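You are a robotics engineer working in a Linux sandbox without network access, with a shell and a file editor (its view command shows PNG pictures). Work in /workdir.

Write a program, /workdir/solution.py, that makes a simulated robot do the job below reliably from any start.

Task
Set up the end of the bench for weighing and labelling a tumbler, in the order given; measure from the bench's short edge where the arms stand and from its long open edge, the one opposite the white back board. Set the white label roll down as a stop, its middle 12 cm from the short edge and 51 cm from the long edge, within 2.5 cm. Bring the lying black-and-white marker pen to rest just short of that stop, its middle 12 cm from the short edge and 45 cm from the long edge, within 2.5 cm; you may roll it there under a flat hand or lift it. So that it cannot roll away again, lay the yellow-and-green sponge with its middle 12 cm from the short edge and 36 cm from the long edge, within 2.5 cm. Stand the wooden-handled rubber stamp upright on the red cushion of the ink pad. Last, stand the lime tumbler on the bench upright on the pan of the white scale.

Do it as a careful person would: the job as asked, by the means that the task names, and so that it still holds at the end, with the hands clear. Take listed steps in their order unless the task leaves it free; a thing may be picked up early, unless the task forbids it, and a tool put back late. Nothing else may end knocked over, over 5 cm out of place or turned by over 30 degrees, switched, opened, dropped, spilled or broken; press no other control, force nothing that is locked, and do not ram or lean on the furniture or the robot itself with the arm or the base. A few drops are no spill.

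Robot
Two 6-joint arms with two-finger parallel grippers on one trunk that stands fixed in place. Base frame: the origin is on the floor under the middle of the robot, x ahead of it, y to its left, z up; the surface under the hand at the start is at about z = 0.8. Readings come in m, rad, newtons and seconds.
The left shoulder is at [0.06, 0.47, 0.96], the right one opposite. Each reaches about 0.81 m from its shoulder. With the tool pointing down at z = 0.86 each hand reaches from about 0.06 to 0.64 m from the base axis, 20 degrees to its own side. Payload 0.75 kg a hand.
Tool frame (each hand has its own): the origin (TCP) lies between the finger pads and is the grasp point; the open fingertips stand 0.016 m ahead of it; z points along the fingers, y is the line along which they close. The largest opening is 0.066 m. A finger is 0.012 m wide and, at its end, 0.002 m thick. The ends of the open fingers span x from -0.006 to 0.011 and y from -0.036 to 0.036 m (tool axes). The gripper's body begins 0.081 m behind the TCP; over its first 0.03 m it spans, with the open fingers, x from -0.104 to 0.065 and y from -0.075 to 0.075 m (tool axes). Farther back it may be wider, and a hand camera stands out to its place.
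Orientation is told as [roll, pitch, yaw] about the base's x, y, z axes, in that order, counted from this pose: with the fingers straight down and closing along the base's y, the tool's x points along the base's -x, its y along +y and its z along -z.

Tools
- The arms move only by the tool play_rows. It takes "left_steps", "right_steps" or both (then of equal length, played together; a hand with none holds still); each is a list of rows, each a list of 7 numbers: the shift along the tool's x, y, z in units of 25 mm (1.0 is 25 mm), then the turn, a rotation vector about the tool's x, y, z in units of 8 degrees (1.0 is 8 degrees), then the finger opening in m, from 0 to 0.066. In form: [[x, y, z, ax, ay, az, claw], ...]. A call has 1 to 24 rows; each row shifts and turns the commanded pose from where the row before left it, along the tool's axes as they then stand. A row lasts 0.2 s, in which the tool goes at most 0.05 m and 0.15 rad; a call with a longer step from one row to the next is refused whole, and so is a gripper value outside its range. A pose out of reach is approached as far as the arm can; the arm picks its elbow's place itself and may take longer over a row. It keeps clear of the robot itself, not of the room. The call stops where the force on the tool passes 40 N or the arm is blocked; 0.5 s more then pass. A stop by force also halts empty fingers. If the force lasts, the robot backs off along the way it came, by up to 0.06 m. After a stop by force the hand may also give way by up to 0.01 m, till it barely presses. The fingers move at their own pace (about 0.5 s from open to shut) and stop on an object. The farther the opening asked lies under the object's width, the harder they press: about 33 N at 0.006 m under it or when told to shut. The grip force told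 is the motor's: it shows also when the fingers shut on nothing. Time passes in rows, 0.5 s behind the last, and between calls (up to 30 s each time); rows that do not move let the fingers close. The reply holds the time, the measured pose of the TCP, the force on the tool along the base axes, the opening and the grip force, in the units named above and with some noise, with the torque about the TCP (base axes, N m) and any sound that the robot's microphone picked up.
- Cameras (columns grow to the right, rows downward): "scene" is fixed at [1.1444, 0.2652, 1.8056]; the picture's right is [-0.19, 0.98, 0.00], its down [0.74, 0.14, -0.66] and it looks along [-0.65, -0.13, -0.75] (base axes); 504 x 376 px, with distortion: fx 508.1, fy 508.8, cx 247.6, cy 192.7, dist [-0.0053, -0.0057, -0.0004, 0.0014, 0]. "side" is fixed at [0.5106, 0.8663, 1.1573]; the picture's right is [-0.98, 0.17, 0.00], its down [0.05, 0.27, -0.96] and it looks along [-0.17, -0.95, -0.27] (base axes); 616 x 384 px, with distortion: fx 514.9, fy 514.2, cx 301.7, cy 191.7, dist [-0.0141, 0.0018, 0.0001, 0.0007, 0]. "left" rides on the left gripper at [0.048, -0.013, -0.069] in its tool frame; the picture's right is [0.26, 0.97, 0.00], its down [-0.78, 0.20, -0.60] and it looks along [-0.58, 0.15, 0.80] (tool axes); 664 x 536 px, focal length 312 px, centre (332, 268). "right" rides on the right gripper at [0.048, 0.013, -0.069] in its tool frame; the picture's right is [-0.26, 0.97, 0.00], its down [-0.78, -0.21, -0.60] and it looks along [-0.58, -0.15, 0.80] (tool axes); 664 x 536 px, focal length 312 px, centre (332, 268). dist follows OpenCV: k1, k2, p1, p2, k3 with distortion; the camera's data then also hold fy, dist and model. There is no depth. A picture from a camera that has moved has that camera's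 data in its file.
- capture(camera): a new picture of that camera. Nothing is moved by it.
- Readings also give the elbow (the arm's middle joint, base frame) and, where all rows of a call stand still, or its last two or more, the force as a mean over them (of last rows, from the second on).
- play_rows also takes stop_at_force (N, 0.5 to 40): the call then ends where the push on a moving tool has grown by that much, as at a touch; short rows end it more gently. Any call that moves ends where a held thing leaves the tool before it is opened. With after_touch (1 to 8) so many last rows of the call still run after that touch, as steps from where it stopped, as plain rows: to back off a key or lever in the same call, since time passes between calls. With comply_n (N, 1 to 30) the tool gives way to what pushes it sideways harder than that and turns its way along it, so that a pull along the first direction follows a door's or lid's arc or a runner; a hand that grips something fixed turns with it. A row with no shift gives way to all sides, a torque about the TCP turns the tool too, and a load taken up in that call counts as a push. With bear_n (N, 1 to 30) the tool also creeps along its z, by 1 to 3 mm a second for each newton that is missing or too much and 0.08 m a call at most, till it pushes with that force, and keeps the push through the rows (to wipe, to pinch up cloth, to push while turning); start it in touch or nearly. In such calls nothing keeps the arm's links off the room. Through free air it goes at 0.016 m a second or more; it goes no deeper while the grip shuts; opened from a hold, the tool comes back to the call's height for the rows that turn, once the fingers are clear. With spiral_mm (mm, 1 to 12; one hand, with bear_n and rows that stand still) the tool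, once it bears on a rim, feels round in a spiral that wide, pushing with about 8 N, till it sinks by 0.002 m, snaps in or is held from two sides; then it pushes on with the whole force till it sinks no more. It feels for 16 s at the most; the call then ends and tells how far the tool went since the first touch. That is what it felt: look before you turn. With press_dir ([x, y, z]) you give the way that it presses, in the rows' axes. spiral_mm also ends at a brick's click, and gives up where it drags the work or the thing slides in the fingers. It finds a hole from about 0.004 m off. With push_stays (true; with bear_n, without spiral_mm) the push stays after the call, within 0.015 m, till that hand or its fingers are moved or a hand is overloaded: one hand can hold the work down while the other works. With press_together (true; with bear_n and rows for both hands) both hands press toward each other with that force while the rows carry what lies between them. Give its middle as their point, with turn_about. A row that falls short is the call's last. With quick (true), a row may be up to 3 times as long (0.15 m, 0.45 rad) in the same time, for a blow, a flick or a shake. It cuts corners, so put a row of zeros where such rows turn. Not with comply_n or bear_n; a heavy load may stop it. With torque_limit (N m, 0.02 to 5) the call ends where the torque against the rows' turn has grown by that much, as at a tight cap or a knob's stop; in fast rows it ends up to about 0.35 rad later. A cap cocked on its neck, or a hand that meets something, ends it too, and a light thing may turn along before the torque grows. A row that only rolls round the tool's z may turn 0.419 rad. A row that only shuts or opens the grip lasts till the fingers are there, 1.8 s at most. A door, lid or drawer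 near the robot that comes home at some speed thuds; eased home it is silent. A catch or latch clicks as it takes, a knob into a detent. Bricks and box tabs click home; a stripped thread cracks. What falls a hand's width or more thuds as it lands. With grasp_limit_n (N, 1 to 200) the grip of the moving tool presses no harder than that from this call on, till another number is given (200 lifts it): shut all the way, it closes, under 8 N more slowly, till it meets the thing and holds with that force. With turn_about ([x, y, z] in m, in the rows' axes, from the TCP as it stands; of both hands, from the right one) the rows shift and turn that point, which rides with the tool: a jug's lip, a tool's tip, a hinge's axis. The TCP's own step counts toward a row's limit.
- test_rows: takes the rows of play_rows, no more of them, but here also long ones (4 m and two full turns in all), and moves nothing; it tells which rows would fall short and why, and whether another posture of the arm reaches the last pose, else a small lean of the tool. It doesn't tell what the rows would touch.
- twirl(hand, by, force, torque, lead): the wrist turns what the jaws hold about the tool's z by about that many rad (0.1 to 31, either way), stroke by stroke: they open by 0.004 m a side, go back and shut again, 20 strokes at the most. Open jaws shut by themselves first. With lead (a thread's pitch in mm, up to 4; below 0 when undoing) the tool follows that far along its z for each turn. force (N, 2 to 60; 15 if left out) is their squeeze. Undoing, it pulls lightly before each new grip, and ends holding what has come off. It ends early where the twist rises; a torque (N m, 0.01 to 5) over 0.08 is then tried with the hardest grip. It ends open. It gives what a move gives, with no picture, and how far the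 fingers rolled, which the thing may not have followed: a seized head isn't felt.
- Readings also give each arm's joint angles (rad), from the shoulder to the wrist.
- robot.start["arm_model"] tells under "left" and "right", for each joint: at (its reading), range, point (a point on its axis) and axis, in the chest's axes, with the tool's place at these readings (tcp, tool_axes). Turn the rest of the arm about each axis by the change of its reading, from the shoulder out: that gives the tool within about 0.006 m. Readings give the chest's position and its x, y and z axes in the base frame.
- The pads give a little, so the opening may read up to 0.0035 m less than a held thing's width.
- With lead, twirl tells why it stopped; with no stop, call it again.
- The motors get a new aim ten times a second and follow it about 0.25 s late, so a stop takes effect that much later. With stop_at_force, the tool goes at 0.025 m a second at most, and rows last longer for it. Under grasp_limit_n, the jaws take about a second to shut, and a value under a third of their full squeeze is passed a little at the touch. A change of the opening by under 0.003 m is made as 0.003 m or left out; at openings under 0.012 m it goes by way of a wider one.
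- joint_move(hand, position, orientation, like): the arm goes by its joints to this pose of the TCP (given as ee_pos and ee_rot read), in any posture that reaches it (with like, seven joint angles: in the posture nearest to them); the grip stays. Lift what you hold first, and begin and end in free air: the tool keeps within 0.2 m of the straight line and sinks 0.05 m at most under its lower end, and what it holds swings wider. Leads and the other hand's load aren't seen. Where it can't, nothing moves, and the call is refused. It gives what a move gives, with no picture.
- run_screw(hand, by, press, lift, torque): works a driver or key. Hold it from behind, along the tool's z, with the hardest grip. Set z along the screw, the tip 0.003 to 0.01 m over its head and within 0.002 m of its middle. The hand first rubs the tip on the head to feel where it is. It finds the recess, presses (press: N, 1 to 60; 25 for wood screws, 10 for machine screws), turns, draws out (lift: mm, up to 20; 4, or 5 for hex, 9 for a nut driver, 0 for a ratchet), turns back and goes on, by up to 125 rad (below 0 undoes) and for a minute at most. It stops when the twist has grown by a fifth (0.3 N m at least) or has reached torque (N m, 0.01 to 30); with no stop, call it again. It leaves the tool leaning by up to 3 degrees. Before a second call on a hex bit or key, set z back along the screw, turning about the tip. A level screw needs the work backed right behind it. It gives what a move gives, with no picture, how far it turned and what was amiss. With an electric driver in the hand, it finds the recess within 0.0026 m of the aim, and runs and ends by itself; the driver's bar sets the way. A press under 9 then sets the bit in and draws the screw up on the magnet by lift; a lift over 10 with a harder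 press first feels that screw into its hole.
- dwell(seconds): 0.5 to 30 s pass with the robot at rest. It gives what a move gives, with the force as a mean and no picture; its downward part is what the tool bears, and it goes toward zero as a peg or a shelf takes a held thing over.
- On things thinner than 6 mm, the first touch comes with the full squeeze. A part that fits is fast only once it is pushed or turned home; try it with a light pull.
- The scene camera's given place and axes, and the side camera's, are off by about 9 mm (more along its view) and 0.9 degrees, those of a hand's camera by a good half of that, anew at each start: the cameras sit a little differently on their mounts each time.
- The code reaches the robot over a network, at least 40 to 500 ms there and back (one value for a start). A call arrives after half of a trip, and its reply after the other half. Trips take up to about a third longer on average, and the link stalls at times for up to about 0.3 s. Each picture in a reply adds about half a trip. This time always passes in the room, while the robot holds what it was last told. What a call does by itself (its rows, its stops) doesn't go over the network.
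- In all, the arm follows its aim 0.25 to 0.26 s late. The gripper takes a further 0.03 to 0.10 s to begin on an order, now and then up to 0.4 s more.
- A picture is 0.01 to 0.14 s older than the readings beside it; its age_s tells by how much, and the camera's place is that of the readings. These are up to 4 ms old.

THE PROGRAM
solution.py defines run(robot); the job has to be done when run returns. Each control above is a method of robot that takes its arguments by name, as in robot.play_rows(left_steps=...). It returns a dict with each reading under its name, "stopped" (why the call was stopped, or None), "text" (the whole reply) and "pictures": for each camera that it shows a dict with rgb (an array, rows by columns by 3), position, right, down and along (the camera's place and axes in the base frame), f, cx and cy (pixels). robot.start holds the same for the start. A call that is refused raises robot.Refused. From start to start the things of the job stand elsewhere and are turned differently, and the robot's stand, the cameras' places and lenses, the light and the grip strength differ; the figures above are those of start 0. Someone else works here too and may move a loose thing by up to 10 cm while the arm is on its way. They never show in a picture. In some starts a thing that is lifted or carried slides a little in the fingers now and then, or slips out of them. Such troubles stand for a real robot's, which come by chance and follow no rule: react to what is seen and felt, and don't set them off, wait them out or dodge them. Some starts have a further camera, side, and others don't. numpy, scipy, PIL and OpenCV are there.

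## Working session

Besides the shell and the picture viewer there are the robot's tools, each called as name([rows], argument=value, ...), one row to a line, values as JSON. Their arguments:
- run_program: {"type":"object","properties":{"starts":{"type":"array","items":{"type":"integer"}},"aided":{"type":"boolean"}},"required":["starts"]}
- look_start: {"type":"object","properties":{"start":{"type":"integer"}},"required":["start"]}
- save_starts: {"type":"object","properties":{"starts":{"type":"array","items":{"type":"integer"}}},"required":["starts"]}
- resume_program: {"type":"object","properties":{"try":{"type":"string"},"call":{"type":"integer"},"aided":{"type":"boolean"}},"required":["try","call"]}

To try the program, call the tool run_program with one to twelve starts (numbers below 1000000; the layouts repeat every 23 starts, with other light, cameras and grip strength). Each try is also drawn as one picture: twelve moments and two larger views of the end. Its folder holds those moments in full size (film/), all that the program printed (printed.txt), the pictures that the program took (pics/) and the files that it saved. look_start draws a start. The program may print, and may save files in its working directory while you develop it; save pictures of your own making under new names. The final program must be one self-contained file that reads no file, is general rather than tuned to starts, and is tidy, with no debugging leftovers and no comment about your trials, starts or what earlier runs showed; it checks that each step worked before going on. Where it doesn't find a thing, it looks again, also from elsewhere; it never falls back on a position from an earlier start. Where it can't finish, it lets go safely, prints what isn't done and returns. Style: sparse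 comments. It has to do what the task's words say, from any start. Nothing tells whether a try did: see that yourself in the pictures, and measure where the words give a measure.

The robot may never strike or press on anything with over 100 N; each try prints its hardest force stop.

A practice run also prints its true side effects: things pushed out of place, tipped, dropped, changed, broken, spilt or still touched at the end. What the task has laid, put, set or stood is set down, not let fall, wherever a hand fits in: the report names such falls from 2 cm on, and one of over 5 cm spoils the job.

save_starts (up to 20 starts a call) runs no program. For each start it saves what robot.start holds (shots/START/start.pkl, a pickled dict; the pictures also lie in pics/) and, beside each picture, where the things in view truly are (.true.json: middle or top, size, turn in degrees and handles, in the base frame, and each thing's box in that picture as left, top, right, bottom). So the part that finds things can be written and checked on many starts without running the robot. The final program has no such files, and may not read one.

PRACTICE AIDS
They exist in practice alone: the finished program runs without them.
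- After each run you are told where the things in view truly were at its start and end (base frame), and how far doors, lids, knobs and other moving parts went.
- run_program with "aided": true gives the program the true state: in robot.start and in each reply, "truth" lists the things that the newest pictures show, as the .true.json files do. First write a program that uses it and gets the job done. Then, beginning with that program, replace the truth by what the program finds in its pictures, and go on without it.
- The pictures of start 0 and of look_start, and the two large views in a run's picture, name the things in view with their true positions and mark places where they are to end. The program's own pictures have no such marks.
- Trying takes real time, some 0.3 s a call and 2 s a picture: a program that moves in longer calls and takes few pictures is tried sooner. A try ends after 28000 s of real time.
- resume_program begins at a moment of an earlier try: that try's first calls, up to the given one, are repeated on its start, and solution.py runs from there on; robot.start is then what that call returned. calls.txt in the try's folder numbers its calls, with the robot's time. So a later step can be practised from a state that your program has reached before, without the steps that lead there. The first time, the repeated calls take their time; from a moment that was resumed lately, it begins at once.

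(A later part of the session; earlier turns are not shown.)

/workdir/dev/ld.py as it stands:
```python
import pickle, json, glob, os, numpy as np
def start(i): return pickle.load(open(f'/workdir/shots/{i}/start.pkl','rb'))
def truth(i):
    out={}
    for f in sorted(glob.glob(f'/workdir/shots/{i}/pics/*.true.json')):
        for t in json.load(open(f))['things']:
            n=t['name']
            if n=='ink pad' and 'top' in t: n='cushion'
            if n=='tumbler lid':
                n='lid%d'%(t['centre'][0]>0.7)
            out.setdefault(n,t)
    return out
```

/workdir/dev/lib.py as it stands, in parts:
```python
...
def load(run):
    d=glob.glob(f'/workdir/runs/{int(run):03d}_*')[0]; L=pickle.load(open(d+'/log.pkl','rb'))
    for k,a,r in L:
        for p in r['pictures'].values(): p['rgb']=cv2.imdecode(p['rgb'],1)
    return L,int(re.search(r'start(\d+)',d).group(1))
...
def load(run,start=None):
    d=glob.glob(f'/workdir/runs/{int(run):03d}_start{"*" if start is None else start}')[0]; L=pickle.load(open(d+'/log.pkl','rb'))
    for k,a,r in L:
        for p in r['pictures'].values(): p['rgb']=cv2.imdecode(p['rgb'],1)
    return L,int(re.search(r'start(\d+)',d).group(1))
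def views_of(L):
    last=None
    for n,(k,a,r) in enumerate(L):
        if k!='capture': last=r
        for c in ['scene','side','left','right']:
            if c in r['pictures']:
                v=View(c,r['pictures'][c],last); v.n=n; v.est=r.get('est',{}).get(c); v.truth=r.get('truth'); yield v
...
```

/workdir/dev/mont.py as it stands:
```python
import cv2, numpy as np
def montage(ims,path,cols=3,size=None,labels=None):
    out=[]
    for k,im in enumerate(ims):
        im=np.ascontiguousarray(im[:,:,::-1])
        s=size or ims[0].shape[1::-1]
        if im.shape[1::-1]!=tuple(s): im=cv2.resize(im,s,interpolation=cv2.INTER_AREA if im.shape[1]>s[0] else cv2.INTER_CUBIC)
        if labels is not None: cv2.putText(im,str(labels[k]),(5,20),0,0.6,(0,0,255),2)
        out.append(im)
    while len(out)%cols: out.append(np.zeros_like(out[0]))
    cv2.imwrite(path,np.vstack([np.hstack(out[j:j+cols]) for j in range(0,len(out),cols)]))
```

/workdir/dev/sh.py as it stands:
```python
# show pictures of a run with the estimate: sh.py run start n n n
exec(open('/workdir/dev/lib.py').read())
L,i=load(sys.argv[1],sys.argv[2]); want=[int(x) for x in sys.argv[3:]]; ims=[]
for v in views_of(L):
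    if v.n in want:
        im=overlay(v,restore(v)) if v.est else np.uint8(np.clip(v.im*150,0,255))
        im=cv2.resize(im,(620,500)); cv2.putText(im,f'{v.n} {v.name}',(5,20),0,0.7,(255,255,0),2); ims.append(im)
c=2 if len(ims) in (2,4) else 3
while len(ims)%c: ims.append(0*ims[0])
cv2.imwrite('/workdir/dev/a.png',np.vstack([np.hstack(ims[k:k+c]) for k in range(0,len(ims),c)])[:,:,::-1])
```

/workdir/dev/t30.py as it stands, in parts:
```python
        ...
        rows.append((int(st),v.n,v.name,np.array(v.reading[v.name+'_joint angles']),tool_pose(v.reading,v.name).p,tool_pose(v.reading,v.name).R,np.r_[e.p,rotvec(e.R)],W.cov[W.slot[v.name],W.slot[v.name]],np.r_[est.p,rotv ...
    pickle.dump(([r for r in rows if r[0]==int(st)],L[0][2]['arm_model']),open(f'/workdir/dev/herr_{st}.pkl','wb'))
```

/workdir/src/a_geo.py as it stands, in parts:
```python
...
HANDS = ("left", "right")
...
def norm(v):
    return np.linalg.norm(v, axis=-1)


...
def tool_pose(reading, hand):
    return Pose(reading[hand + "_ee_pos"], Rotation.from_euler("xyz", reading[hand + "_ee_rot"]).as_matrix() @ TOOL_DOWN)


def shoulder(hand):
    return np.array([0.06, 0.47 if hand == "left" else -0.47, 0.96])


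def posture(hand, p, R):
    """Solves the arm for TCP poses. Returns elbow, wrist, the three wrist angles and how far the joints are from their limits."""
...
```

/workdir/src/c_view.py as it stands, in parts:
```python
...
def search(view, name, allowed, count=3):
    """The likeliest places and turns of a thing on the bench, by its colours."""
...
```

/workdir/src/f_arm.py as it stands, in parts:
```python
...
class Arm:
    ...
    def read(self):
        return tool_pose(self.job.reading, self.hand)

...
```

run_program(starts=[111,104,88,87,112,113,114,115,116,117], aided=true)

```text
start 111: the program ran to its end; ended at 349 s after 181 calls; force stops 0; side effects: none; picture: runs/031_start111/film.png
truly, at the start (base frame, m): label roll middle [0.347, -0.288, 0.822], turned -71.0 degrees; bench top top [0.95, -0.19, 0.8], turned -90.0 degrees; marker pen middle [0.488, 0.051, 0.809], turned 0.0 degrees; sponge middle [0.488, 0.179, 0.816]; rubber stamp middle [0.516, -0.211, 0.839], turned -89.0 degrees; ink pad top [0.631, -0.332, 0.814], turned 106.0 degrees; lime travel tumbler middle [0.523, -0.087, 0.897], turned 0.0 degrees; kitchen scale pan top [0.655, -0.098, 0.818], turned 180.0 degrees; tumbler lid middle [0.523, -0.087, 0.985], turned 0.0 degrees; kitchen scale tare button middle [0.6, 0.006, 0.819], slid to -0.0 (shut 0.0, open 0.002); ink pad middle [0.596, -0.342, 0.808], turned 106.0 degrees; kitchen scale middle [0.655, -0.08, 0.809], turned 180.0 degrees
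truly, at the end (base frame, m): label roll middle [0.351, -0.206, 0.822], turned -70.0 degrees; bench top top [0.95, -0.19, 0.8], turned -90.0 degrees; marker pen middle [0.35, -0.15, 0.809], turned -13.0 degrees; sponge middle [0.351, -0.056, 0.816]; rubber stamp middle [0.634, -0.332, 0.853], turned -83.0 degrees; ink pad top [0.631, -0.332, 0.814], turned 106.0 degrees; lime travel tumbler middle [0.654, -0.095, 0.915], turned 20.0 degrees; kitchen scale pan top [0.655, -0.098, 0.818], turned 180.0 degrees
truly, parts that move: kitchen scale tare button slides from 0 (shut) to 2 (open) mm: -0 at the start, -0 to -0 on the way, -0 at the end; top drawer unit drawer slides from 0 (shut) to 455 (open) mm: 0 at the start, 0 to 0 on the way, 0 at the end; right counter flask box lid turns from 0 (shut) to 170 (open) degrees: -0 at the start, -0 to -0 on the way, -0 at the end
 78   REFUGE True [0.0, 0.0, -26.4, 0.1, 0.1, -0.0]
All five things are in place.
calls 181 pictures 65 cpu 44

start 104: the program ran to its end; ended at 290 s after 149 calls; force stops 0; side effects: none; picture: runs/031_start104/film.png
truly, at the start (base frame, m): label roll middle [0.452, -0.3, 0.822], turned -169.0 degrees; bench top top [0.95, -0.14, 0.8], turned -90.0 degrees; marker pen middle [0.413, 0.084, 0.809], turned 0.0 degrees; sponge middle [0.5, 0.274, 0.816]; rubber stamp middle [0.525, -0.101, 0.839], turned 176.0 degrees; ink pad top [0.564, -0.307, 0.814], turned -63.0 degrees; lime travel tumbler middle [0.517, 0.025, 0.897], turned 5.0 degrees; kitchen scale pan top [0.659, -0.048, 0.818], turned -180.0 degrees; tumbler lid middle [0.517, 0.025, 0.985], turned 5.0 degrees; ink pad middle [0.596, -0.291, 0.808], turned -63.0 degrees; kitchen scale tare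 button middle [0.604, 0.056, 0.819], slid to -0.0 (shut 0.0, open 0.002); kitchen scale middle [0.659, -0.03, 0.809], turned -180.0 degrees
truly, at the end (base frame, m): label roll middle [0.35, -0.158, 0.822], turned 172.0 degrees; bench top top [0.95, -0.14, 0.8], turned -90.0 degrees; marker pen middle [0.352, -0.101, 0.809], turned -13.0 degrees; sponge middle [0.354, -0.01, 0.816]; rubber stamp middle [0.566, -0.312, 0.853], turned 117.0 degrees; ink pad top [0.564, -0.307, 0.814], turned -63.0 degrees; lime travel tumbler middle [0.644, -0.062, 0.915], turned 5.0 degrees; kitchen scale pan top [0.659, -0.048, 0.818], turned -180.0 degrees
truly, parts that move: kitchen scale tare button slides from 0 (shut) to 2 (open) mm: -0 at the start, -0 to -0 on the way, -0 at the end; top drawer unit drawer slides from 0 (shut) to 455 (open) mm: 0 at the start, 0 to 0 on the way, 0 at the end; right counter flask box lid turns from 0 (shut) to 170 (open) degrees: -0 at the start, -0 to -0 on the way, -0 at the end
All five things are in place.
calls 149 pictures 59 cpu 39

start 88: the program ran to its end; ended at 335 s after 192 calls; force stops 0; side effects: none; picture: runs/031_start88/film.png
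truly, at the start (base frame, m): label roll middle [0.347, -0.288, 0.822], turned -71.0 degrees; bench top top [0.95, -0.19, 0.8], turned -90.0 degrees; marker pen middle [0.488, 0.051, 0.809], turned 0.0 degrees; sponge middle [0.488, 0.179, 0.816]; rubber stamp middle [0.516, -0.211, 0.839], turned -89.0 degrees; ink pad top [0.631, -0.332, 0.814], turned 106.0 degrees; lime travel tumbler middle [0.523, -0.087, 0.897], turned 0.0 degrees; kitchen scale pan top [0.655, -0.098, 0.818], turned -180.0 degrees; tumbler lid middle [0.523, -0.087, 0.985], turned 0.0 degrees; kitchen scale tare button middle [0.6, 0.006, 0.819], slid to -0.0 (shut 0.0, open 0.002)
truly, at the end (base frame, m): label roll middle [0.351, -0.203, 0.822], turned -69.0 degrees; bench top top [0.95, -0.19, 0.8], turned -90.0 degrees; marker pen middle [0.351, -0.148, 0.809], turned -14.0 degrees; sponge middle [0.348, -0.056, 0.816]; rubber stamp middle [0.636, -0.332, 0.853], turned -87.0 degrees; ink pad top [0.631, -0.332, 0.814], turned 106.0 degrees; lime travel tumbler middle [0.657, -0.097, 0.915], turned 21.0 degrees; kitchen scale pan top [0.655, -0.098, 0.818], turned -180.0 degrees
truly, parts that move: kitchen scale tare button slides from 0 (shut) to 2 (open) mm: -0 at the start, -0 to -0 on the way, -0 at the end; top drawer unit drawer slides from 0 (shut) to 455 (open) mm: 0 at the start, 0 to 0 on the way, 0 at the end; right counter flask box lid turns from 0 (shut) to 170 (open) degrees: -0 at the start, -0 to -0 on the way, -0 at the end
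 23   REFUGE True [0.0, 0.0, -8.8, 0.2, 0.1, 0.0]
148   REFUGE True [0.0, -0.0, -3.6, -0.0, -0.3, 0.0]
All five things are in place.
calls 192 pictures 72 cpu 49

start 87: the program ran to its end; ended at 312 s after 156 calls; force stops 0; side effects: none; picture: runs/031_start87/film.png
truly, at the start (base frame, m): label roll middle [0.466, -0.399, 0.822], turned 115.0 degrees; marker pen middle [0.497, 0.021, 0.809], turned 0.0 degrees; sponge middle [0.497, 0.153, 0.816]; rubber stamp middle [0.488, -0.298, 0.839], turned -179.0 degrees; ink pad top [0.651, -0.287, 0.814], turned -78.0 degrees; lime travel tumbler middle [0.513, -0.126, 0.897], turned -147.0 degrees; kitchen scale pan top [0.676, -0.098, 0.818], turned -180.0 degrees; tumbler lid middle [0.513, -0.126, 0.985], turned -147.0 degrees; kitchen scale tare button middle [0.621, 0.006, 0.819], slid to -0.0 (shut 0.0, open 0.002); kitchen scale middle [0.676, -0.08, 0.809], turned -180.0 degrees; ink pad middle [0.686, -0.28, 0.808], turned -78.0 degrees
truly, at the end (base frame, m): label roll middle [0.352, -0.205, 0.822], turned 156.0 degrees; marker pen middle [0.344, -0.146, 0.809], turned -6.0 degrees; sponge middle [0.35, -0.058, 0.816]; rubber stamp middle [0.652, -0.29, 0.853], turned 101.0 degrees; ink pad top [0.651, -0.287, 0.814], turned -78.0 degrees; lime travel tumbler middle [0.66, -0.114, 0.915], turned -127.0 degrees; kitchen scale pan top [0.676, -0.098, 0.818], turned -180.0 degrees
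truly, parts that move: kitchen scale tare button slides from 0 (shut) to 2 (open) mm: -0 at the start, -0 to -0 on the way, -0 at the end; top drawer unit drawer slides from 0 (shut) to 455 (open) mm: 0 at the start, 0 to 0 on the way, 0 at the end; right counter flask box lid turns from 0 (shut) to 170 (open) degrees: -0 at the start, -0 to -0 on the way, -0 at the end
All five things are in place.
calls 156 pictures 60 cpu 41

start 112: the program ran to its end; ended at 358 s after 202 calls; force stops 0; side effects: none; picture: runs/031_start112/film.png
truly, at the start (base frame, m): label roll middle [0.286, -0.36, 0.822], turned 137.0 degrees; bench top top [0.95, -0.24, 0.8], turned -90.0 degrees; marker pen middle [0.371, -0.085, 0.809], turned 0.0 degrees; sponge middle [0.446, 0.043, 0.816]; rubber stamp middle [0.521, -0.407, 0.839], turned -79.0 degrees; ink pad top [0.661, -0.352, 0.814], turned -103.0 degrees; lime travel tumbler middle [0.47, -0.187, 0.897], turned 129.0 degrees; kitchen scale pan top [0.694, -0.148, 0.818], turned 180.0 degrees; tumbler lid middle [0.47, -0.187, 0.985], turned 129.0 degrees
truly, at the end (base frame, m): label roll middle [0.352, -0.259, 0.822], turned 136.0 degrees; bench top top [0.95, -0.24, 0.8], turned -90.0 degrees; marker pen middle [0.352, -0.189, 0.809], turned 0.0 degrees; sponge middle [0.352, -0.108, 0.816]; rubber stamp middle [0.663, -0.35, 0.853], turned -82.0 degrees; ink pad top [0.661, -0.352, 0.814], turned -103.0 degrees; lime travel tumbler middle [0.681, -0.161, 0.915], turned 149.0 degrees; kitchen scale pan top [0.694, -0.148, 0.818], turned 180.0 degrees
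truly, parts that move: kitchen scale tare button slides from 0 (shut) to 2 (open) mm: -0 at the start, -0 to -0 on the way, -0 at the end; top drawer unit drawer slides from 0 (shut) to 455 (open) mm: 0 at the start, 0 to 0 on the way, 0 at the end; right counter flask box lid turns from 0 (shut) to 170 (open) degrees: -0 at the start, -0 to -0 on the way, -0 at the end
 21   REFUGE True [0.0, 0.0, -4.8, -0.3, -0.2, 0.0]
 41   REFUGE True [0.0, 0.0, -1.0, -0.5, 0.1, -0.0]
128   REFUGE False [-1.5, -0.4, 2.5, 0.4, -0.1, 0.1]
139 MISHAP the load does not sit still in the fingers
All five things are in place.
calls 202 pictures 75 cpu 48

start 113: the program ran to its end; ended at 330 s after 178 calls; force stops 0; side effects: none; picture: runs/031_start113/film.png
truly, at the start (base frame, m): label roll middle [0.304, -0.381, 0.822], turned -26.0 degrees; marker pen middle [0.495, 0.021, 0.809], turned 0.0 degrees; sponge middle [0.614, 0.097, 0.816]; rubber stamp middle [0.493, -0.287, 0.839], turned -63.0 degrees; ink pad top [0.653, -0.368, 0.814], turned -75.0 degrees; lime travel tumbler middle [0.545, -0.098, 0.897], turned 79.0 degrees; kitchen scale pan top [0.679, -0.098, 0.818], turned 180.0 degrees; tumbler lid middle [0.545, -0.098, 0.985], turned 79.0 degrees; kitchen scale tare button middle [0.624, 0.006, 0.819], slid to -0.0 (shut 0.0, open 0.002); kitchen scale middle [0.679, -0.08, 0.809], turned 180.0 degrees
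truly, at the end (base frame, m): label roll middle [0.348, -0.206, 0.822], turned -26.0 degrees; marker pen middle [0.353, -0.148, 0.809], turned -13.0 degrees; sponge middle [0.351, -0.057, 0.816]; rubber stamp middle [0.656, -0.368, 0.853], turned -75.0 degrees; ink pad top [0.653, -0.368, 0.814], turned -75.0 degrees; lime travel tumbler middle [0.665, -0.115, 0.915], turned 104.0 degrees; kitchen scale pan top [0.679, -0.098, 0.818], turned 180.0 degrees
truly, parts that move: kitchen scale tare button slides from 0 (shut) to 2 (open) mm: -0 at the start, -0 to -0 on the way, -0 at the end; top drawer unit drawer slides from 0 (shut) to 455 (open) mm: 0 at the start, 0 to 0 on the way, 0 at the end; right counter flask box lid turns from 0 (shut) to 170 (open) degrees: -0 at the start, -0 to -0 on the way, -0 at the end
136   REFUGE True [0.0, -0.0, -1.4, 0.1, -0.6, 0.0]
158   REFUGE False [66.0, -7.4, 0.2, -0.4, -0.6, -0.0]
All five things are in place.
calls 178 pictures 66 cpu 42

start 114: the program ran to its end; ended at 326 s after 149 calls; force stops 0; side effects: none; picture: runs/031_start114/film.png
truly, at the start (base frame, m): label roll middle [0.347, -0.281, 0.822], turned 158.0 degrees; bench top top [1.0, -0.14, 0.8], turned -90.0 degrees; marker pen middle [0.366, -0.02, 0.809], turned 0.0 degrees; sponge middle [0.407, 0.105, 0.816]; rubber stamp middle [0.447, -0.285, 0.839], turned 62.0 degrees; ink pad top [0.622, -0.302, 0.814], turned -102.0 degrees; lime travel tumbler middle [0.521, 0.022, 0.897], turned -5.0 degrees; kitchen scale pan top [0.655, -0.082, 0.818], turned -180.0 degrees; tumbler lid middle [0.521, 0.022, 0.985], turned -5.0 degrees; kitchen scale tare button middle [0.6, 0.022, 0.819], slid to -0.0 (shut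 0.0, open 0.002); ink pad middle [0.657, -0.31, 0.808], turned -102.0 degrees; kitchen scale middle [0.655, -0.064, 0.809], turned -180.0 degrees
truly, at the end (base frame, m): label roll middle [0.402, -0.16, 0.822], turned 159.0 degrees; marker pen middle [0.404, -0.091, 0.809], turned 0.0 degrees; sponge middle [0.401, -0.009, 0.816]; rubber stamp middle [0.625, -0.305, 0.853], turned 79.0 degrees; ink pad top [0.622, -0.302, 0.814], turned -102.0 degrees; lime travel tumbler middle [0.64, -0.098, 0.915], turned -5.0 degrees; kitchen scale pan top [0.655, -0.082, 0.818], turned -180.0 degrees
truly, parts that move: kitchen scale tare button slides from 0 (shut) to 2 (open) mm: -0 at the start, -0 to -0 on the way, -0 at the end; top drawer unit drawer slides from 0 (shut) to 455 (open) mm: 0 at the start, 0 to 0 on the way, 0 at the end; right counter flask box lid turns from 0 (shut) to 170 (open) degrees: -0 at the start, -0 to -0 on the way, -0 at the end
All five things are in place.
calls 149 pictures 60 cpu 41

start 115: the program ran to its end; ended at 305 s after 135 calls; force stops 0; side effects: none; picture: runs/031_start115/film.png
truly, at the start (base frame, m): label roll middle [0.36, 0.04, 0.822], turned 33.0 degrees; marker pen middle [0.35, 0.25, 0.809], turned 0.0 degrees; sponge middle [0.441, 0.328, 0.816]; rubber stamp middle [0.452, 0.058, 0.839], turned -94.0 degrees; ink pad top [0.529, -0.04, 0.814], turned -87.0 degrees; lime travel tumbler middle [0.429, 0.138, 0.897], turned -86.0 degrees; kitchen scale pan top [0.605, 0.172, 0.818], turned 180.0 degrees; tumbler lid middle [0.429, 0.138, 0.985], turned -86.0 degrees; ink pad middle [0.565, -0.038, 0.808], turned -87.0 degrees; kitchen scale tare button middle [0.55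, 0.276, 0.819], slid to -0.0 (shut 0.0, open 0.002); kitchen scale middle [0.605, 0.19, 0.809], turned 180.0 degrees; tumbler lid middle [0.78, -0.08, 0.985], turned 180.0 degrees
truly, at the end (base frame, m): label roll middle [0.356, -0.106, 0.822], turned -7.0 degrees; marker pen middle [0.35, -0.045, 0.809], turned 6.0 degrees; sponge middle [0.342, 0.041, 0.816]; rubber stamp middle [0.53, -0.04, 0.853], turned -87.0 degrees; ink pad top [0.529, -0.04, 0.814], turned -87.0 degrees; lime travel tumbler middle [0.429, 0.138, 0.897], turned -86.0 degrees; kitchen scale pan top [0.605, 0.172, 0.818], turned 180.0 degrees; tumbler lid middle [0.429, 0.138, 0.985], turned -86.0 degrees; kitchen scale tare button middle [0.55, 0.276, 0.819], slid to -0.0 (shut 0.0, open 0.002)
truly, parts that move: kitchen scale tare button slides from 0 (shut) to 2 (open) mm: -0 at the start, -0 to -0 on the way, -0 at the end; top drawer unit drawer slides from 0 (shut) to 455 (open) mm: 0 at the start, 0 to 0 on the way, 0 at the end
Stopped: there is no way to take the pen
Not done: bring the pen to rest short of it; stand the tumbler on the scale
calls 135 pictures 51 cpu 38

start 116: the program ran to its end; ended at 340 s after 181 calls; force stops 0; side effects: none; picture: runs/031_start116/film.png
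truly, at the start (base frame, m): label roll middle [0.476, -0.355, 0.822], turned 88.0 degrees; marker pen middle [0.525, -0.061, 0.809], turned 0.0 degrees; sponge middle [0.559, 0.098, 0.816]; rubber stamp middle [0.482, -0.276, 0.839], turned -176.0 degrees; ink pad top [0.687, -0.324, 0.814], turned 156.0 degrees; lime travel tumbler middle [0.504, -0.199, 0.897], turned 42.0 degrees; kitchen scale pan top [0.695, -0.148, 0.818], turned -180.0 degrees; tumbler lid middle [0.504, -0.199, 0.985], turned 43.0 degrees; kitchen scale tare button middle [0.64, -0.044, 0.819], slid to -0.0 (shut 0.0, open 0.002)
truly, at the end (base frame, m): label roll middle [0.352, -0.253, 0.822], turned 90.0 degrees; marker pen middle [0.348, -0.186, 0.809], turned 0.0 degrees; sponge middle [0.351, -0.107, 0.816]; rubber stamp middle [0.689, -0.327, 0.853], turned 155.0 degrees; ink pad top [0.687, -0.324, 0.814], turned 156.0 degrees; lime travel tumbler middle [0.686, -0.164, 0.915], turned 62.0 degrees; kitchen scale pan top [0.695, -0.148, 0.818], turned 180.0 degrees
truly, parts that move: kitchen scale tare button slides from 0 (shut) to 2 (open) mm: -0 at the start, -0 to -0 on the way, -0 at the end; top drawer unit drawer slides from 0 (shut) to 455 (open) mm: 0 at the start, 0 to 0 on the way, 0 at the end; right counter flask box lid turns from 0 (shut) to 170 (open) degrees: -0 at the start, -0 to -0 on the way, -0 at the end
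 22   REFUGE True [0.0, 0.0, -2.8, 0.1, -0.4, -0.0]
All five things are in place.
calls 181 pictures 67 cpu 47

start 117: the program ran to its end; ended at 22 s after 12 calls; force stops 2, the hardest at 40 N; side effects: none; picture: runs/031_start117/film.png
truly, at the start (base frame, m): label roll middle [0.305, -0.409, 0.822], turned 64.0 degrees; marker pen middle [0.301, -0.127, 0.809], turned 0.0 degrees; sponge middle [0.457, 0.06, 0.816]; rubber stamp middle [0.507, -0.362, 0.839], turned 84.0 degrees; ink pad top [0.597, -0.386, 0.814], turned -79.0 degrees; lime travel tumbler middle [0.52, -0.164, 0.897], turned -175.0 degrees; kitchen scale pan top [0.677, -0.148, 0.818], turned 180.0 degrees; tumbler lid middle [0.52, -0.164, 0.985], turned -175.0 degrees; kitchen scale tare button middle [0.622, -0.044, 0.819], slid to -0.0 (shut 0.0, open 0.002); ink pad middle [0.633, -0.379, 0.808], turned -79.0 degrees
truly, at the end (base frame, m): label roll middle [0.305, -0.409, 0.822], turned 64.0 degrees; marker pen middle [0.301, -0.127, 0.809], turned 0.0 degrees; sponge middle [0.457, 0.06, 0.816]; rubber stamp middle [0.507, -0.362, 0.839], turned 84.0 degrees; ink pad top [0.597, -0.386, 0.814], turned -79.0 degrees; lime travel tumbler middle [0.52, -0.164, 0.897], turned -175.0 degrees; kitchen scale pan top [0.677, -0.148, 0.818], turned 180.0 degrees; tumbler lid middle [0.52, -0.164, 0.985], turned -175.0 degrees; kitchen scale tare button middle [0.622, -0.044, 0.819], slid to -0.0 (shut 0.0, open 0.002); kitchen scale middle [0.677, -0.13, 0.809], turned 180.0 degrees
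truly, parts that move: kitchen scale tare button slides from 0 (shut) to 2 (open) mm: -0 at the start, -0 to -0 on the way, -0 at the end
Stopped: a pose is out of reach
Not done: set the label roll down as a stop; bring the pen to rest short of it; lay the sponge before the pen; stand the stamp on the ink pad's cushion; stand the tumbler on the scale
calls 12 pictures 4 cpu 7
```

```bash
cd /workdir && export OMP_NUM_THREADS=1 OPENBLAS_NUM_THREADS=1 && cut -c1-220 runs/031_start117/notes.txt; python - <<'E'
exec(open('/workdir/dev/lib.py').read())
L,i=load(31,117)
for n,(k,a,r) in enumerate(L):
    if k!='capture': print(n,k,list(a)[:1],len(list(a.values())[0]) if k=='play_rows' else '', 'L',r['left_ee_pos'],r['left_ee_rot'],'R',r['right_ee_pos'],r['right_ee_rot'],r['right_contact_force'],r['right_joint angles'])
E
echo ------; awk '$1>=100' runs/031_start115/notes.txt | grep -v "  move " | cut -c1-170
```

```text
  0   look scene RO1.4 PE1.1 SP1.3 ST1.4 PA1.4 TU1.4 SC1.3
  0   look side pe1.0 sp0.8 pa1.3 tu1.3 sc1.3
  0   look left pe1.1 sp1.3 sc1.1  [-11, -12, 4] [-1.4, -4.3, 1.1]
  0   look right ro1.3 st1.1 pa1.4  [-7, -1, 4] [0.3, 1.9, 1.7]
  1     move 0.03 miss [0.0, -0.9, 1.2, 0.8, -0.1, -0.2]
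  2   look right ro1.4 st1.3 pa1.4 pe0.6  [-5, -5, 2] [-0.6, 1.6, 1.9]
  3     move 0.03 miss [-1.8, 0.1, 0.9, -0.3, -0.3, 0.3]
  4   look right ro1.4 pe1.2 sp1.4 st1.3 pa1.3 tu1.4 sc1.2  [-4, -1, 4] [-0.3, 2.5, 1.9]
  5   STOPPED stopped in row 8 (left hand): the force on the tool passed its limit at 40 N (the readings are from after the stop); the commanded pose is now the measured one 0.0661 0.1
  6   look left sp1.4  [-9, -9, 5] [-0.8, -4.6, 1.1]
  7   STOPPED a pose is out of reach 0.0661 0.1
  8   look left sp1.4  [-9, -10, 5] [-0.7, -4.6, 1.2]
  9   STOPPED a pose is out of reach 0.0661 0.0
 10   STOPPED a pose is out of reach 0.0661 0.0
 11   STOPPED stopped in row 3 (left hand): the force on the tool passed its limit at 40 N (the readings are from after the stop); the commanded pose is now the measured one 0.0661 0.0
 12   STOPPED a pose is out of reach 0.0661 0.0
0 start []  L [0.2886, -0.0253, 1.0172] [0.014, 0.007, -0.002] R [0.3749, -0.4572, 1.1125] [0.0, 0.007, 0.001] [0.0, 0.4, 0.4] [0.04, -0.127, 0.0, 1.541, 0.002, 1.737, 0.038]
1 play_rows ['right_steps'] 12 L [0.2889, -0.0252, 1.0162] [0.015, 0.009, -0.002] R [0.3287, -0.3013, 1.0846] [-0.002, -0.028, -0.026] [-5.2, -4.2, -0.4] [0.571, -0.152, 0.0, 1.66, -0.016, 1.613, 0.595]
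3 play_rows ['right_steps'] 17 L [0.2889, -0.0252, 1.0159] [0.015, 0.009, -0.002] R [0.3083, -0.4177, 1.1473] [-0.023, -0.012, 1.269] [0.9, 2.1, -7.6] [0.208, -0.325, 0.0, 1.613, 0.0, 1.827, -1.061]
5 play_rows ['left_steps'] 11 L [0.3234, 0.0255, 1.0488] [0.119, -0.105, 0.185] R [0.3087, -0.4179, 1.1481] [-0.024, -0.014, 1.267] [2.3, 0.3, 2.4] [0.206, -0.325, 0.0, 1.611, 0.0, 1.827, -1.061]
7 play_rows ['left_steps'] 11 L [0.3226, 0.025, 1.0483] [0.12, -0.101, 0.183] R [0.3086, -0.4179, 1.148] [-0.024, -0.014, 1.269] [2.2, -0.1, 2.7] [0.206, -0.325, 0.0, 1.611, 0.0, 1.827, -1.061]
9 play_rows ['left_steps'] 22 L [0.3225, 0.025, 1.0479] [0.12, -0.101, 0.183] R [0.3086, -0.4179, 1.1479] [-0.024, -0.014, 1.269] [1.4, -0.4, 1.1] [0.206, -0.325, 0.0, 1.611, 0.0, 1.827, -1.061]
10 play_rows ['left_steps'] 10 L [0.3227, 0.0246, 1.0428] [0.135, -0.096, 0.179] R [0.3086, -0.4179, 1.1478] [-0.024, -0.014, 1.269] [1.0, 0.1, 1.6] [0.206, -0.325, 0.0, 1.611, 0.0, 1.827, -1.061]
11 play_rows ['left_steps'] 22 L [0.3244, 0.0258, 1.0484] [0.133, -0.106, 0.11] R [0.3085, -0.4179, 1.1478] [-0.024, -0.014, 1.269] [0.6, 0.8, 0.6] [0.206, -0.325, 0.0, 1.611, 0.0, 1.827, -1.061]
12 play_rows ['left_steps'] 10 L [0.3255, 0.023, 1.0343] [0.159, -0.096, 0.113] R [0.3085, -0.4179, 1.1478] [-0.023, -0.014, 1.269] [1.0, 0.8, 1.6] [0.206, -0.325, 0.0, 1.613, 0.0, 1.827, -1.061]
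------
102   look left sp1.4 st1.3 pa1.4  [0, -13, 1] [-0.9, -3.2, -6.3]
104   look left pe1.0 sp1.3 st1.3 pa1.4  [0, -12, 1] [-0.6, -3.6, -6.5]
105   look scene sp1.3 st0.6 pa1.4 tu1.4 sc1.4
106   look side st0.5 pa1.3 tu1.4 sc1.2
106 PLACED sponge [-7.2171, -0.792, 0.0431]
106    option stamp right [40.0, 0.0, 36.0] 48.0 [0.0, 0.0, 0.0] 1.4272 0.7227
106 PLAN stamp right  [40.0, 0.0, 36.0]
109   look right st1.2 pa1.4 tu1.4 sc1.2  [7, -3, 1] [-0.9, 0.7, -1.0]
112   look right st1.3 pa1.4 tu1.4 sc1.2  [7, -2, 0] [-0.9, 0.9, -0.7]
116   gripped 0.0297 21.8 [-0.6068, 0.8334, -0.1231, -1.7061, -0.3372, -0.8884]
117   stirred False 24607
117   look right pa1.2 tu1.1  [7, -2, 0] [-0.8, 0.9, -0.7]
119   stirred 0.1951 24607
119   look right pa1.2 tu1.1  [7, -2, 0] [-0.8, 0.9, -0.8]
119   held 0.0297 21.9 [0.0, 0.0, 0.0] [0.0, 0.0, 0.0]
121   look scene ro1.3 pe1.1 sp1.3 pa1.2 tu1.4 sc1.4
122   stirred 0.1747 24607
122   look right sc0.9  [4, -2, -1] [-0.7, 0.0, -0.1]
122   held 0.0297 22.5 [0.0, 0.0, 0.0] [0.0, 0.0, 0.0]
125   set [-1.2192, -0.0615, -0.272, -2.3993, 5.005, -1.1667]
130   look right st1.2 pa1.0 tu1.1 sc1.2  [5, -2, 0] [-0.9, 1.2, -0.3]
131   look scene ro1.3 pe1.1 sp1.3 st1.2 pa1.2 tu1.4 sc1.4
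132   look side st1.1 pa1.2 tu1.4 sc1.2 PE0.9
132 PLACED stamp [0.607, -1.3425, 0.6445]
133   look scene ro1.3 sp1.3 st1.2 pa1.2 tu1.4 sc1.4
134   look side pe0.9 st1.1 pa1.0 tu1.4 sc1.2
```

View /workdir/runs/031_start117/film.png

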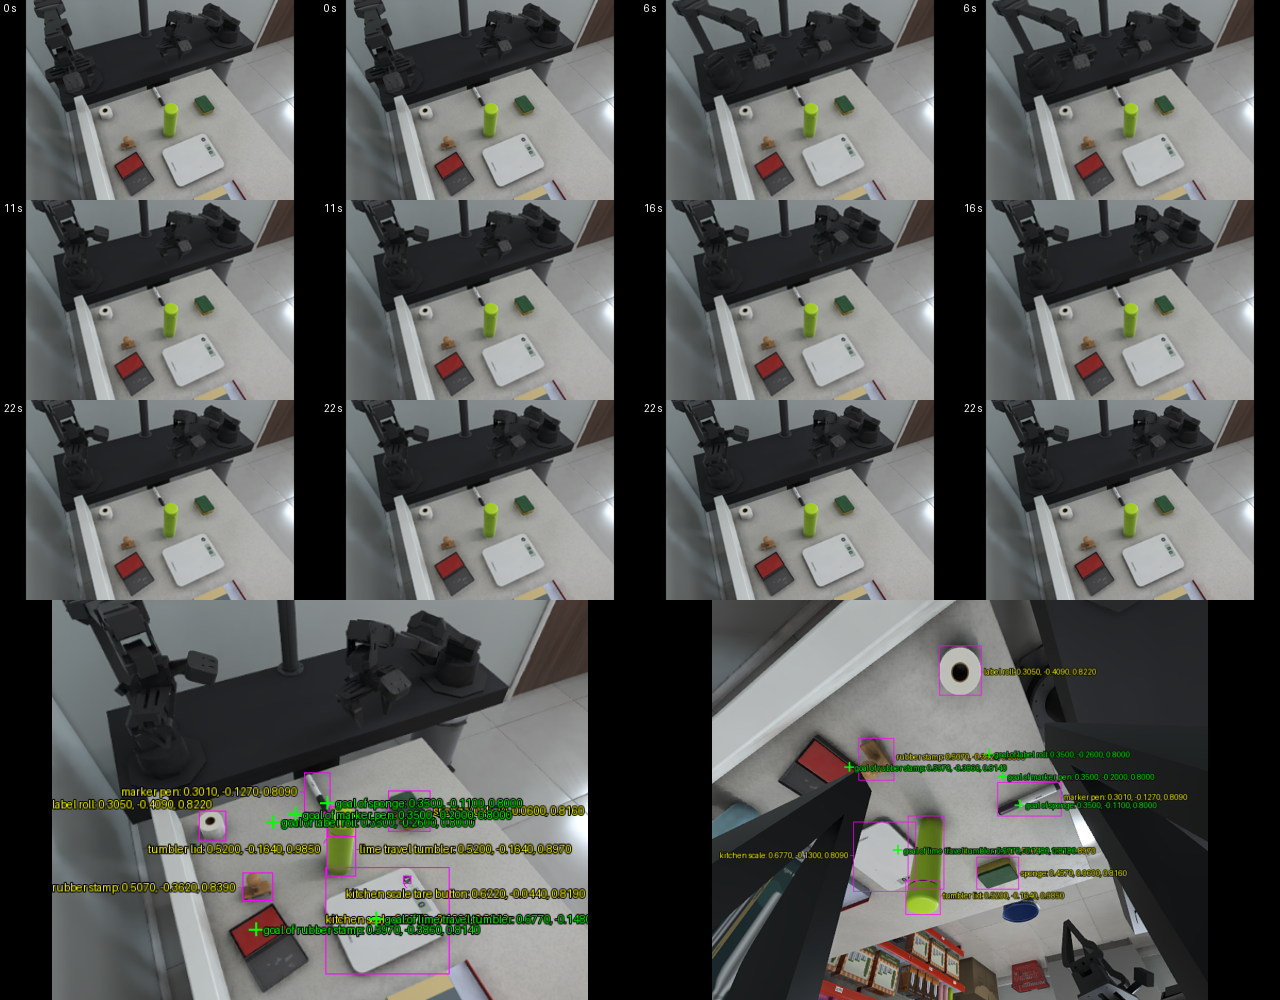

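```bash
cd /workdir && export OMP_NUM_THREADS=1 OPENBLAS_NUM_THREADS=1 && python - <<'E'
exec(open('/workdir/dev/lib.py').read())
L,i=load(31,117)
for j in L[0][2]['arm_model']['left']['joints'] if 'joints' in L[0][2]['arm_model']['left'] else [L[0][2]['arm_model']['left']]: print(j)
for n,(k,a,r) in enumerate(L):
    if k!='capture' and n not in (1,3):
        p=tool_pose(r,'left'); e,w,ang,sp=posture('left',p.p,p.R)
        print(n,r['left_joint angles'],r['left_elbow'],'model',e.round(3),ang.round(2),sp.round(2),'len',norm(w-shoulder('left')).round(3),r['left_contact_force'],r['left_torque'])
        if n: print('   ',r['text'][:330].replace('\n',' | '))
print(np.round(L[5][1]['left_steps'],2))
print(np.round(L[7][1]['left_steps'],2)[:5])
E
```

```text
{'at': [1.13795, 0.94056, 0.0, 0.18867, 0.00105, 2.02825, 1.13621], 'range': [[-3.05433, 3.05433], [-1.81514, 1.22173], [0.0, 0.0], [0.03491, 3.10669], [-3.05433, 3.05433], [-1.8326, 2.19911], [-3.05433, 3.05433]], 'point': [[0.06, 0.47, -0.048], [0.06, 0.47, 0.0], [0.06, 0.47, 0.0], [0.1764, 0.2181, 0.1287], [0.2522, 0.054, 0.2142], [0.2901, -0.0281, 0.2569], [0.2893, -0.0266, 0.1522]], 'axis': [[0.0, 0.0, -1.0], [0.9078, 0.4194, 0.0], [0.0, 0.0, 0.0], [0.9078, 0.4194, 0.0], [-0.3792, 0.8207, -0.4274], [0.908, 0.4191, -0.0009], [0.0074, -0.014, 0.9999]], 'slides': [False, False, False, False, False, False, False], 'tcp': [0.2887, -0.0253, 0.0572], 'tool_axes': [[-1.0, 0.0013, 0.0066], [0.0014, 0.9999, 0.014], [-0.0066, 0.014, -0.9999]]}
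0 [1.138, 0.941, 0.0, 0.188, 0.002, 2.028, 1.136] [0.176, 0.2179, 1.089] model [0.175 0.222 1.097] [-0.    2.   -1.14] -0.21 len 0.606 [-0.6, 1.3, -1.3] [0.44, 0.2, -0.01]
5 [1.087, 0.946, 0.0, 0.066, -0.166, 2.208, 1.185] [0.1892, 0.2241, 1.0869] model [0.18  0.241 1.123] [ 0.15  2.07 -1.21] -0.2 len 0.604 [6.6, -12.7, 10.4] [-0.07, -0.17, 0.06]
    clock: 14.4 | left_ee_pos: [0.3234, 0.0255, 1.0488] | left_ee_rot: [0.119, -0.105, 0.185] | left_contact_force: [6.6, -12.7, 10.4] | left_torque: [-0.07, -0.17, 0.06] | left_opening: 0.0661 | left_gripper_force: 0.1 | left_joint angles: [1.087, 0.946, 0.0, 0.066, -0.166, 2.208, 1.185] | left_elbow: [0.1892, 0.2241, 1.0869] | right_ee_pos: [0.3087
7 [1.089, 0.946, 0.0, 0.066, -0.164, 2.208, 1.185] [0.1892, 0.2241, 1.0869] model [0.18  0.24  1.122] [ 0.15  2.08 -1.21] -0.2 len 0.605 [5.7, -11.4, 11.8] [-0.08, -0.16, 0.07]
    clock: 16.3 | left_ee_pos: [0.3226, 0.025, 1.0483] | left_ee_rot: [0.12, -0.101, 0.183] | left_contact_force: [5.7, -11.4, 11.8] | left_torque: [-0.08, -0.16, 0.07] | left_opening: 0.0661 | left_gripper_force: 0.1 | left_joint angles: [1.089, 0.946, 0.0, 0.066, -0.164, 2.208, 1.185] | left_elbow: [0.1892, 0.2241, 1.0869] | left hand out of reach,
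9 [1.089, 0.948, 0.0, 0.068, -0.164, 2.208, 1.185] [0.1891, 0.2228, 1.0869] model [0.18  0.241 1.123] [ 0.15  2.07 -1.21] -0.2 len 0.604 [5.7, -12.0, 10.6] [-0.07, -0.09, 0.05]
    clock: 18.3 | left_ee_pos: [0.3225, 0.025, 1.0479] | left_ee_rot: [0.12, -0.101, 0.183] | left_contact_force: [5.7, -12.0, 10.6] | left_torque: [-0.07, -0.09, 0.05] | left_opening: 0.0661 | left_gripper_force: 0.0 | left_joint angles: [1.089, 0.948, 0.0, 0.068, -0.164, 2.208, 1.185] | left_elbow: [0.1891, 0.2228, 1.0869] | left hand out of reach,
10 [1.089, 0.944, 0.0, 0.096, -0.162, 2.197, 1.185] [0.1889, 0.2241, 1.0879] model [0.182 0.237 1.117] [ 0.15  2.09 -1.21] -0.21 len 0.605 [-4.6, 10.1, -7.8] [0.41, 0.17, 0.11]
    clock: 19.4 | left_ee_pos: [0.3227, 0.0246, 1.0428] | left_ee_rot: [0.135, -0.096, 0.179] | left_contact_force: [-4.6, 10.1, -7.8] | left_torque: [0.41, 0.17, 0.11] | left_opening: 0.0661 | left_gripper_force: 0.0 | left_joint angles: [1.089, 0.944, 0.0, 0.096, -0.162, 2.197, 1.185] | left_elbow: [0.1889, 0.2241, 1.0879] | left hand out of reach,
11 [1.091, 0.948, 0.0, 0.066, -0.182, 2.206, 1.105] [0.1891, 0.223, 1.0871] model [0.18  0.24  1.121] [ 0.17  2.08 -1.13] -0.2 len 0.605 [7.6, -13.4, 9.2] [-0.22, -0.21, -0.04]
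    clock: 21.1 | left_ee_pos: [0.3244, 0.0258, 1.0484] | left_ee_rot: [0.133, -0.106, 0.11] | left_contact_force: [7.6, -13.4, 9.2] | left_torque: [-0.22, -0.21, -0.04] | left_opening: 0.0661 | left_gripper_force: 0.0 | left_joint angles: [1.091, 0.948, 0.0, 0.066, -0.182, 2.206, 1.105] | left_elbow: [0.1891, 0.223, 1.0871] | right_ee_pos: [0.3085, 
12 [1.091, 0.934, 0.0, 0.152, -0.176, 2.164, 1.121] [0.188, 0.2251, 1.0908] model [0.184 0.232 1.106] [ 0.17  2.11 -1.13] -0.21 len 0.606 [-1.1, 1.3, -8.7] [-0.08, 0.13, -0.05]
    clock: 22.1 | left_ee_pos: [0.3255, 0.023, 1.0343] | left_ee_rot: [0.159, -0.096, 0.113] | left_contact_force: [-1.1, 1.3, -8.7] | left_torque: [-0.08, 0.13, -0.05] | left_opening: 0.0661 | left_gripper_force: 0.0 | left_joint angles: [1.091, 0.934, 0.0, 0.152, -0.176, 2.164, 1.121] | left_elbow: [0.188, 0.2251, 1.0908] | left hand out of reach, 
[[ 0.17  0.51 -0.24  0.09 -0.25  0.12  0.07]
 [ 0.24  0.92  0.13 -0.01 -0.35  0.02  0.07]
 [ 0.04  0.94 -0.14 -0.08 -0.23 -0.29  0.07]
 [-0.2   0.78 -0.45 -0.13 -0.04 -0.57  0.07]
 [-0.31  0.74 -0.48 -0.11 -0.03 -0.5   0.07]
 [-0.25  0.57 -0.31 -0.06 -0.06 -0.27  0.07]
 [-0.19  0.36 -0.22 -0.06 -0.02 -0.25  0.07]
 [-0.1   0.18 -0.1  -0.03 -0.02 -0.12  0.07]
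 [ 0.    0.    0.    0.    0.    0.    0.07]
 [ 0.    0.    0.    0.    0.    0.    0.07]
 [ 0.    0.    0.    0.    0.    0.    0.07]]
[[ 0.09  0.37 -0.3   0.18 -0.13  0.29  0.07]
 [ 0.22  0.49  0.17  0.13 -0.16  0.57  0.07]
 [ 0.31  0.61  0.06  0.16 -0.06  0.6   0.07]
 [ 0.29  0.61 -0.29  0.13  0.3   0.3   0.07]
 [ 0.28  0.46 -0.55  0.19  0.52  0.05  0.07]]
```

```bash
cd /workdir && export OMP_NUM_THREADS=1 OPENBLAS_NUM_THREADS=1 && python dev/sh.py 31 115 131 132 133 134 && python - <<'E'
exec(open('/workdir/dev/lib.py').read())
L,i=load(31,115)
for v in views_of(L):
    if v.n>=130: print(v.n,v.name,v.est[0]['pen'][0].round(3))
print([l for l in L[-1][2]['text'].split('\n')][-3:])
L,i=load(31,117); print(L[7][2]['text'][-420:])
seen={}
for d in sorted(glob.glob('/workdir/runs/0[23]*_start*')):
    st=int(re.search(r'start(\d+)',d).group(1))
    if st in seen: continue
    try: r=pickle.load(open(d+'/log.pkl','rb'))[0][2]
    except Exception: continue
    seen[st]=[(round(float(posture(h,tool_pose(r,h).p,tool_pose(r,h).R)[3]),2),r[h+'_joint angles'][3],r[h+'_joint angles'][5]) for h in HANDS]
print(len(seen)); print([(s,s%23,v) for s,v in seen.items() if min(v)[0]<0.1])
E
```

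```text
130 right [ 0.353 -0.046  0.8  ]
131 scene [ 0.353 -0.046  0.8  ]
132 side [ 0.484 -0.007  0.8  ]
133 scene [ 0.484 -0.007  0.8  ]
134 side [ 0.484 -0.008  0.8  ]
["right joints allow a turn about the tool's z of: [4.189, -1.92]", 'chest position: [0.0002, -0.0001, 0.96]', 'chest axes: [[1.0, 0.0, 0.0], [0.0, 1.0, 0.0], [0.0, 0.0, 1.0]]']
ct_force: [2.2, -0.1, 2.7]
right_torque: [-0.04, 0.01, 0.0]
right_opening: 0.0661
right_gripper_force: 0.1
right_joint angles: [0.206, -0.325, 0.0, 1.611, 0.0, 1.827, -1.061]
right_elbow: [0.0209, -0.4781, 1.2628]
left joints allow a turn about the tool's z of: [4.189, -1.745]
chest position: [-0.0002, 0.0002, 0.9599]
chest axes: [[1.0, 0.0, 0.0], [0.0, 1.0, 0.0], [0.0, 0.0, 1.0]]
stops so far: 1, the hardest at 40 N
59
[(17, 17, [(-0.15, 0.497, 1.881), (0.37, 1.6, 1.792)]), (20, 20, [(-0.07, 0.653, 1.81), (0.44, 1.634, 1.719)]), (21, 21, [(0.03, 0.798, 1.745), (0.36, 1.407, 1.799)]), (25, 2, [(-0.05, 0.696, 1.789), (0.35, 1.597, 1.808)]), (27, 4, [(-0.02, 0.724, 1.778), (0.46, 1.414, 1.705)]), (28, 5, [(0.04, 0.806, 1.833), (0.3, 1.393, 1.862)]), (33, 10, [(-0.21, 0.209, 2.019), (0.48, 1.566, 1.682)]), (46, 0, [(0.47, 1.443, 1.693), (0.06, 0.829, 1.733)]), (47, 1, [(-0.06, 0.667, 1.866), (0.47, 1.492, 1.695)]), (53, 7, [(-0.2, 0.347, 1.951), (0.33, 1.606, 1.827)]), (55, 9, [(-0.17, 0.443, 2.018), (0.33, 1.293, 1.834)]), (59, 13, [(-0.09, 0.62, 1.824), (0.33, 1.255, 1.831)]), (61, 15, [(0.66, 1.484, 1.499), (0.06, 0.829, 1.841)]), (63, 17, [(-0.15, 0.508, 1.876), (0.43, 1.484, 1.735)]), (64, 18, [(-0.12, 0.564, 1.957), (0.38, 1.349, 1.785)]), (65, 19, [(0.06, 0.836, 1.824), (0.46, 1.414, 1.696)]), (66, 20, [(-0.03, 0.721, 1.778), (0.55, 1.773, 1.616)]), (67, 21, [(-0.19, 0.379, 2.007), (0.45, 1.428, 1.712)]), (70, 1, [(0.03, 0.805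, 1.744), (0.46, 1.515, 1.7)]), (71, 2, [(-0.14, 0.541, 1.861), (0.64, 1.634, 1.52)]), (73, 4, [(-0.2, 0.361, 1.946), (0.37, 1.436, 1.792)]), (74, 5, [(-0.21, 0.29, 2.061), (0.61, 1.658, 1.553)]), (75, 6, [(0.08, 0.862, 1.719), (0.45, 1.326, 1.714)]), (76, 7, [(-0.14, 0.531, 1.906), (0.52, 1.511, 1.637)]), (77, 8, [(-0.02, 0.731, 1.775), (0.45, 1.368, 1.707)]), (79, 10, [(-0.17, 0.445, 1.955), (0.64, 1.95, 1.522)]), (82, 13, [(-0.03, 0.712, 1.782), (0.48, 1.48, 1.677)]), (83, 14, [(0.07, 0.841, 1.728), (0.46, 1.388, 1.7)]), (86, 17, [(-0.18, 0.41, 1.922), (0.54, 1.737, 1.623)]), (89, 20, [(-0.2, 0.297, 1.976), (0.42, 1.778, 1.74)]), (111, 19, [(0.05, 0.819, 1.738), (0.62, 1.628, 1.539)]), (113, 21, [(0.02, 0.78, 1.754), (0.4, 1.527, 1.763)]), (116, 1, [(-0.07, 0.653, 1.81), (0.3, 1.367, 1.861)]), (117, 2, [(-0.21, 0.188, 2.028), (0.43, 1.541, 1.737)])]
```

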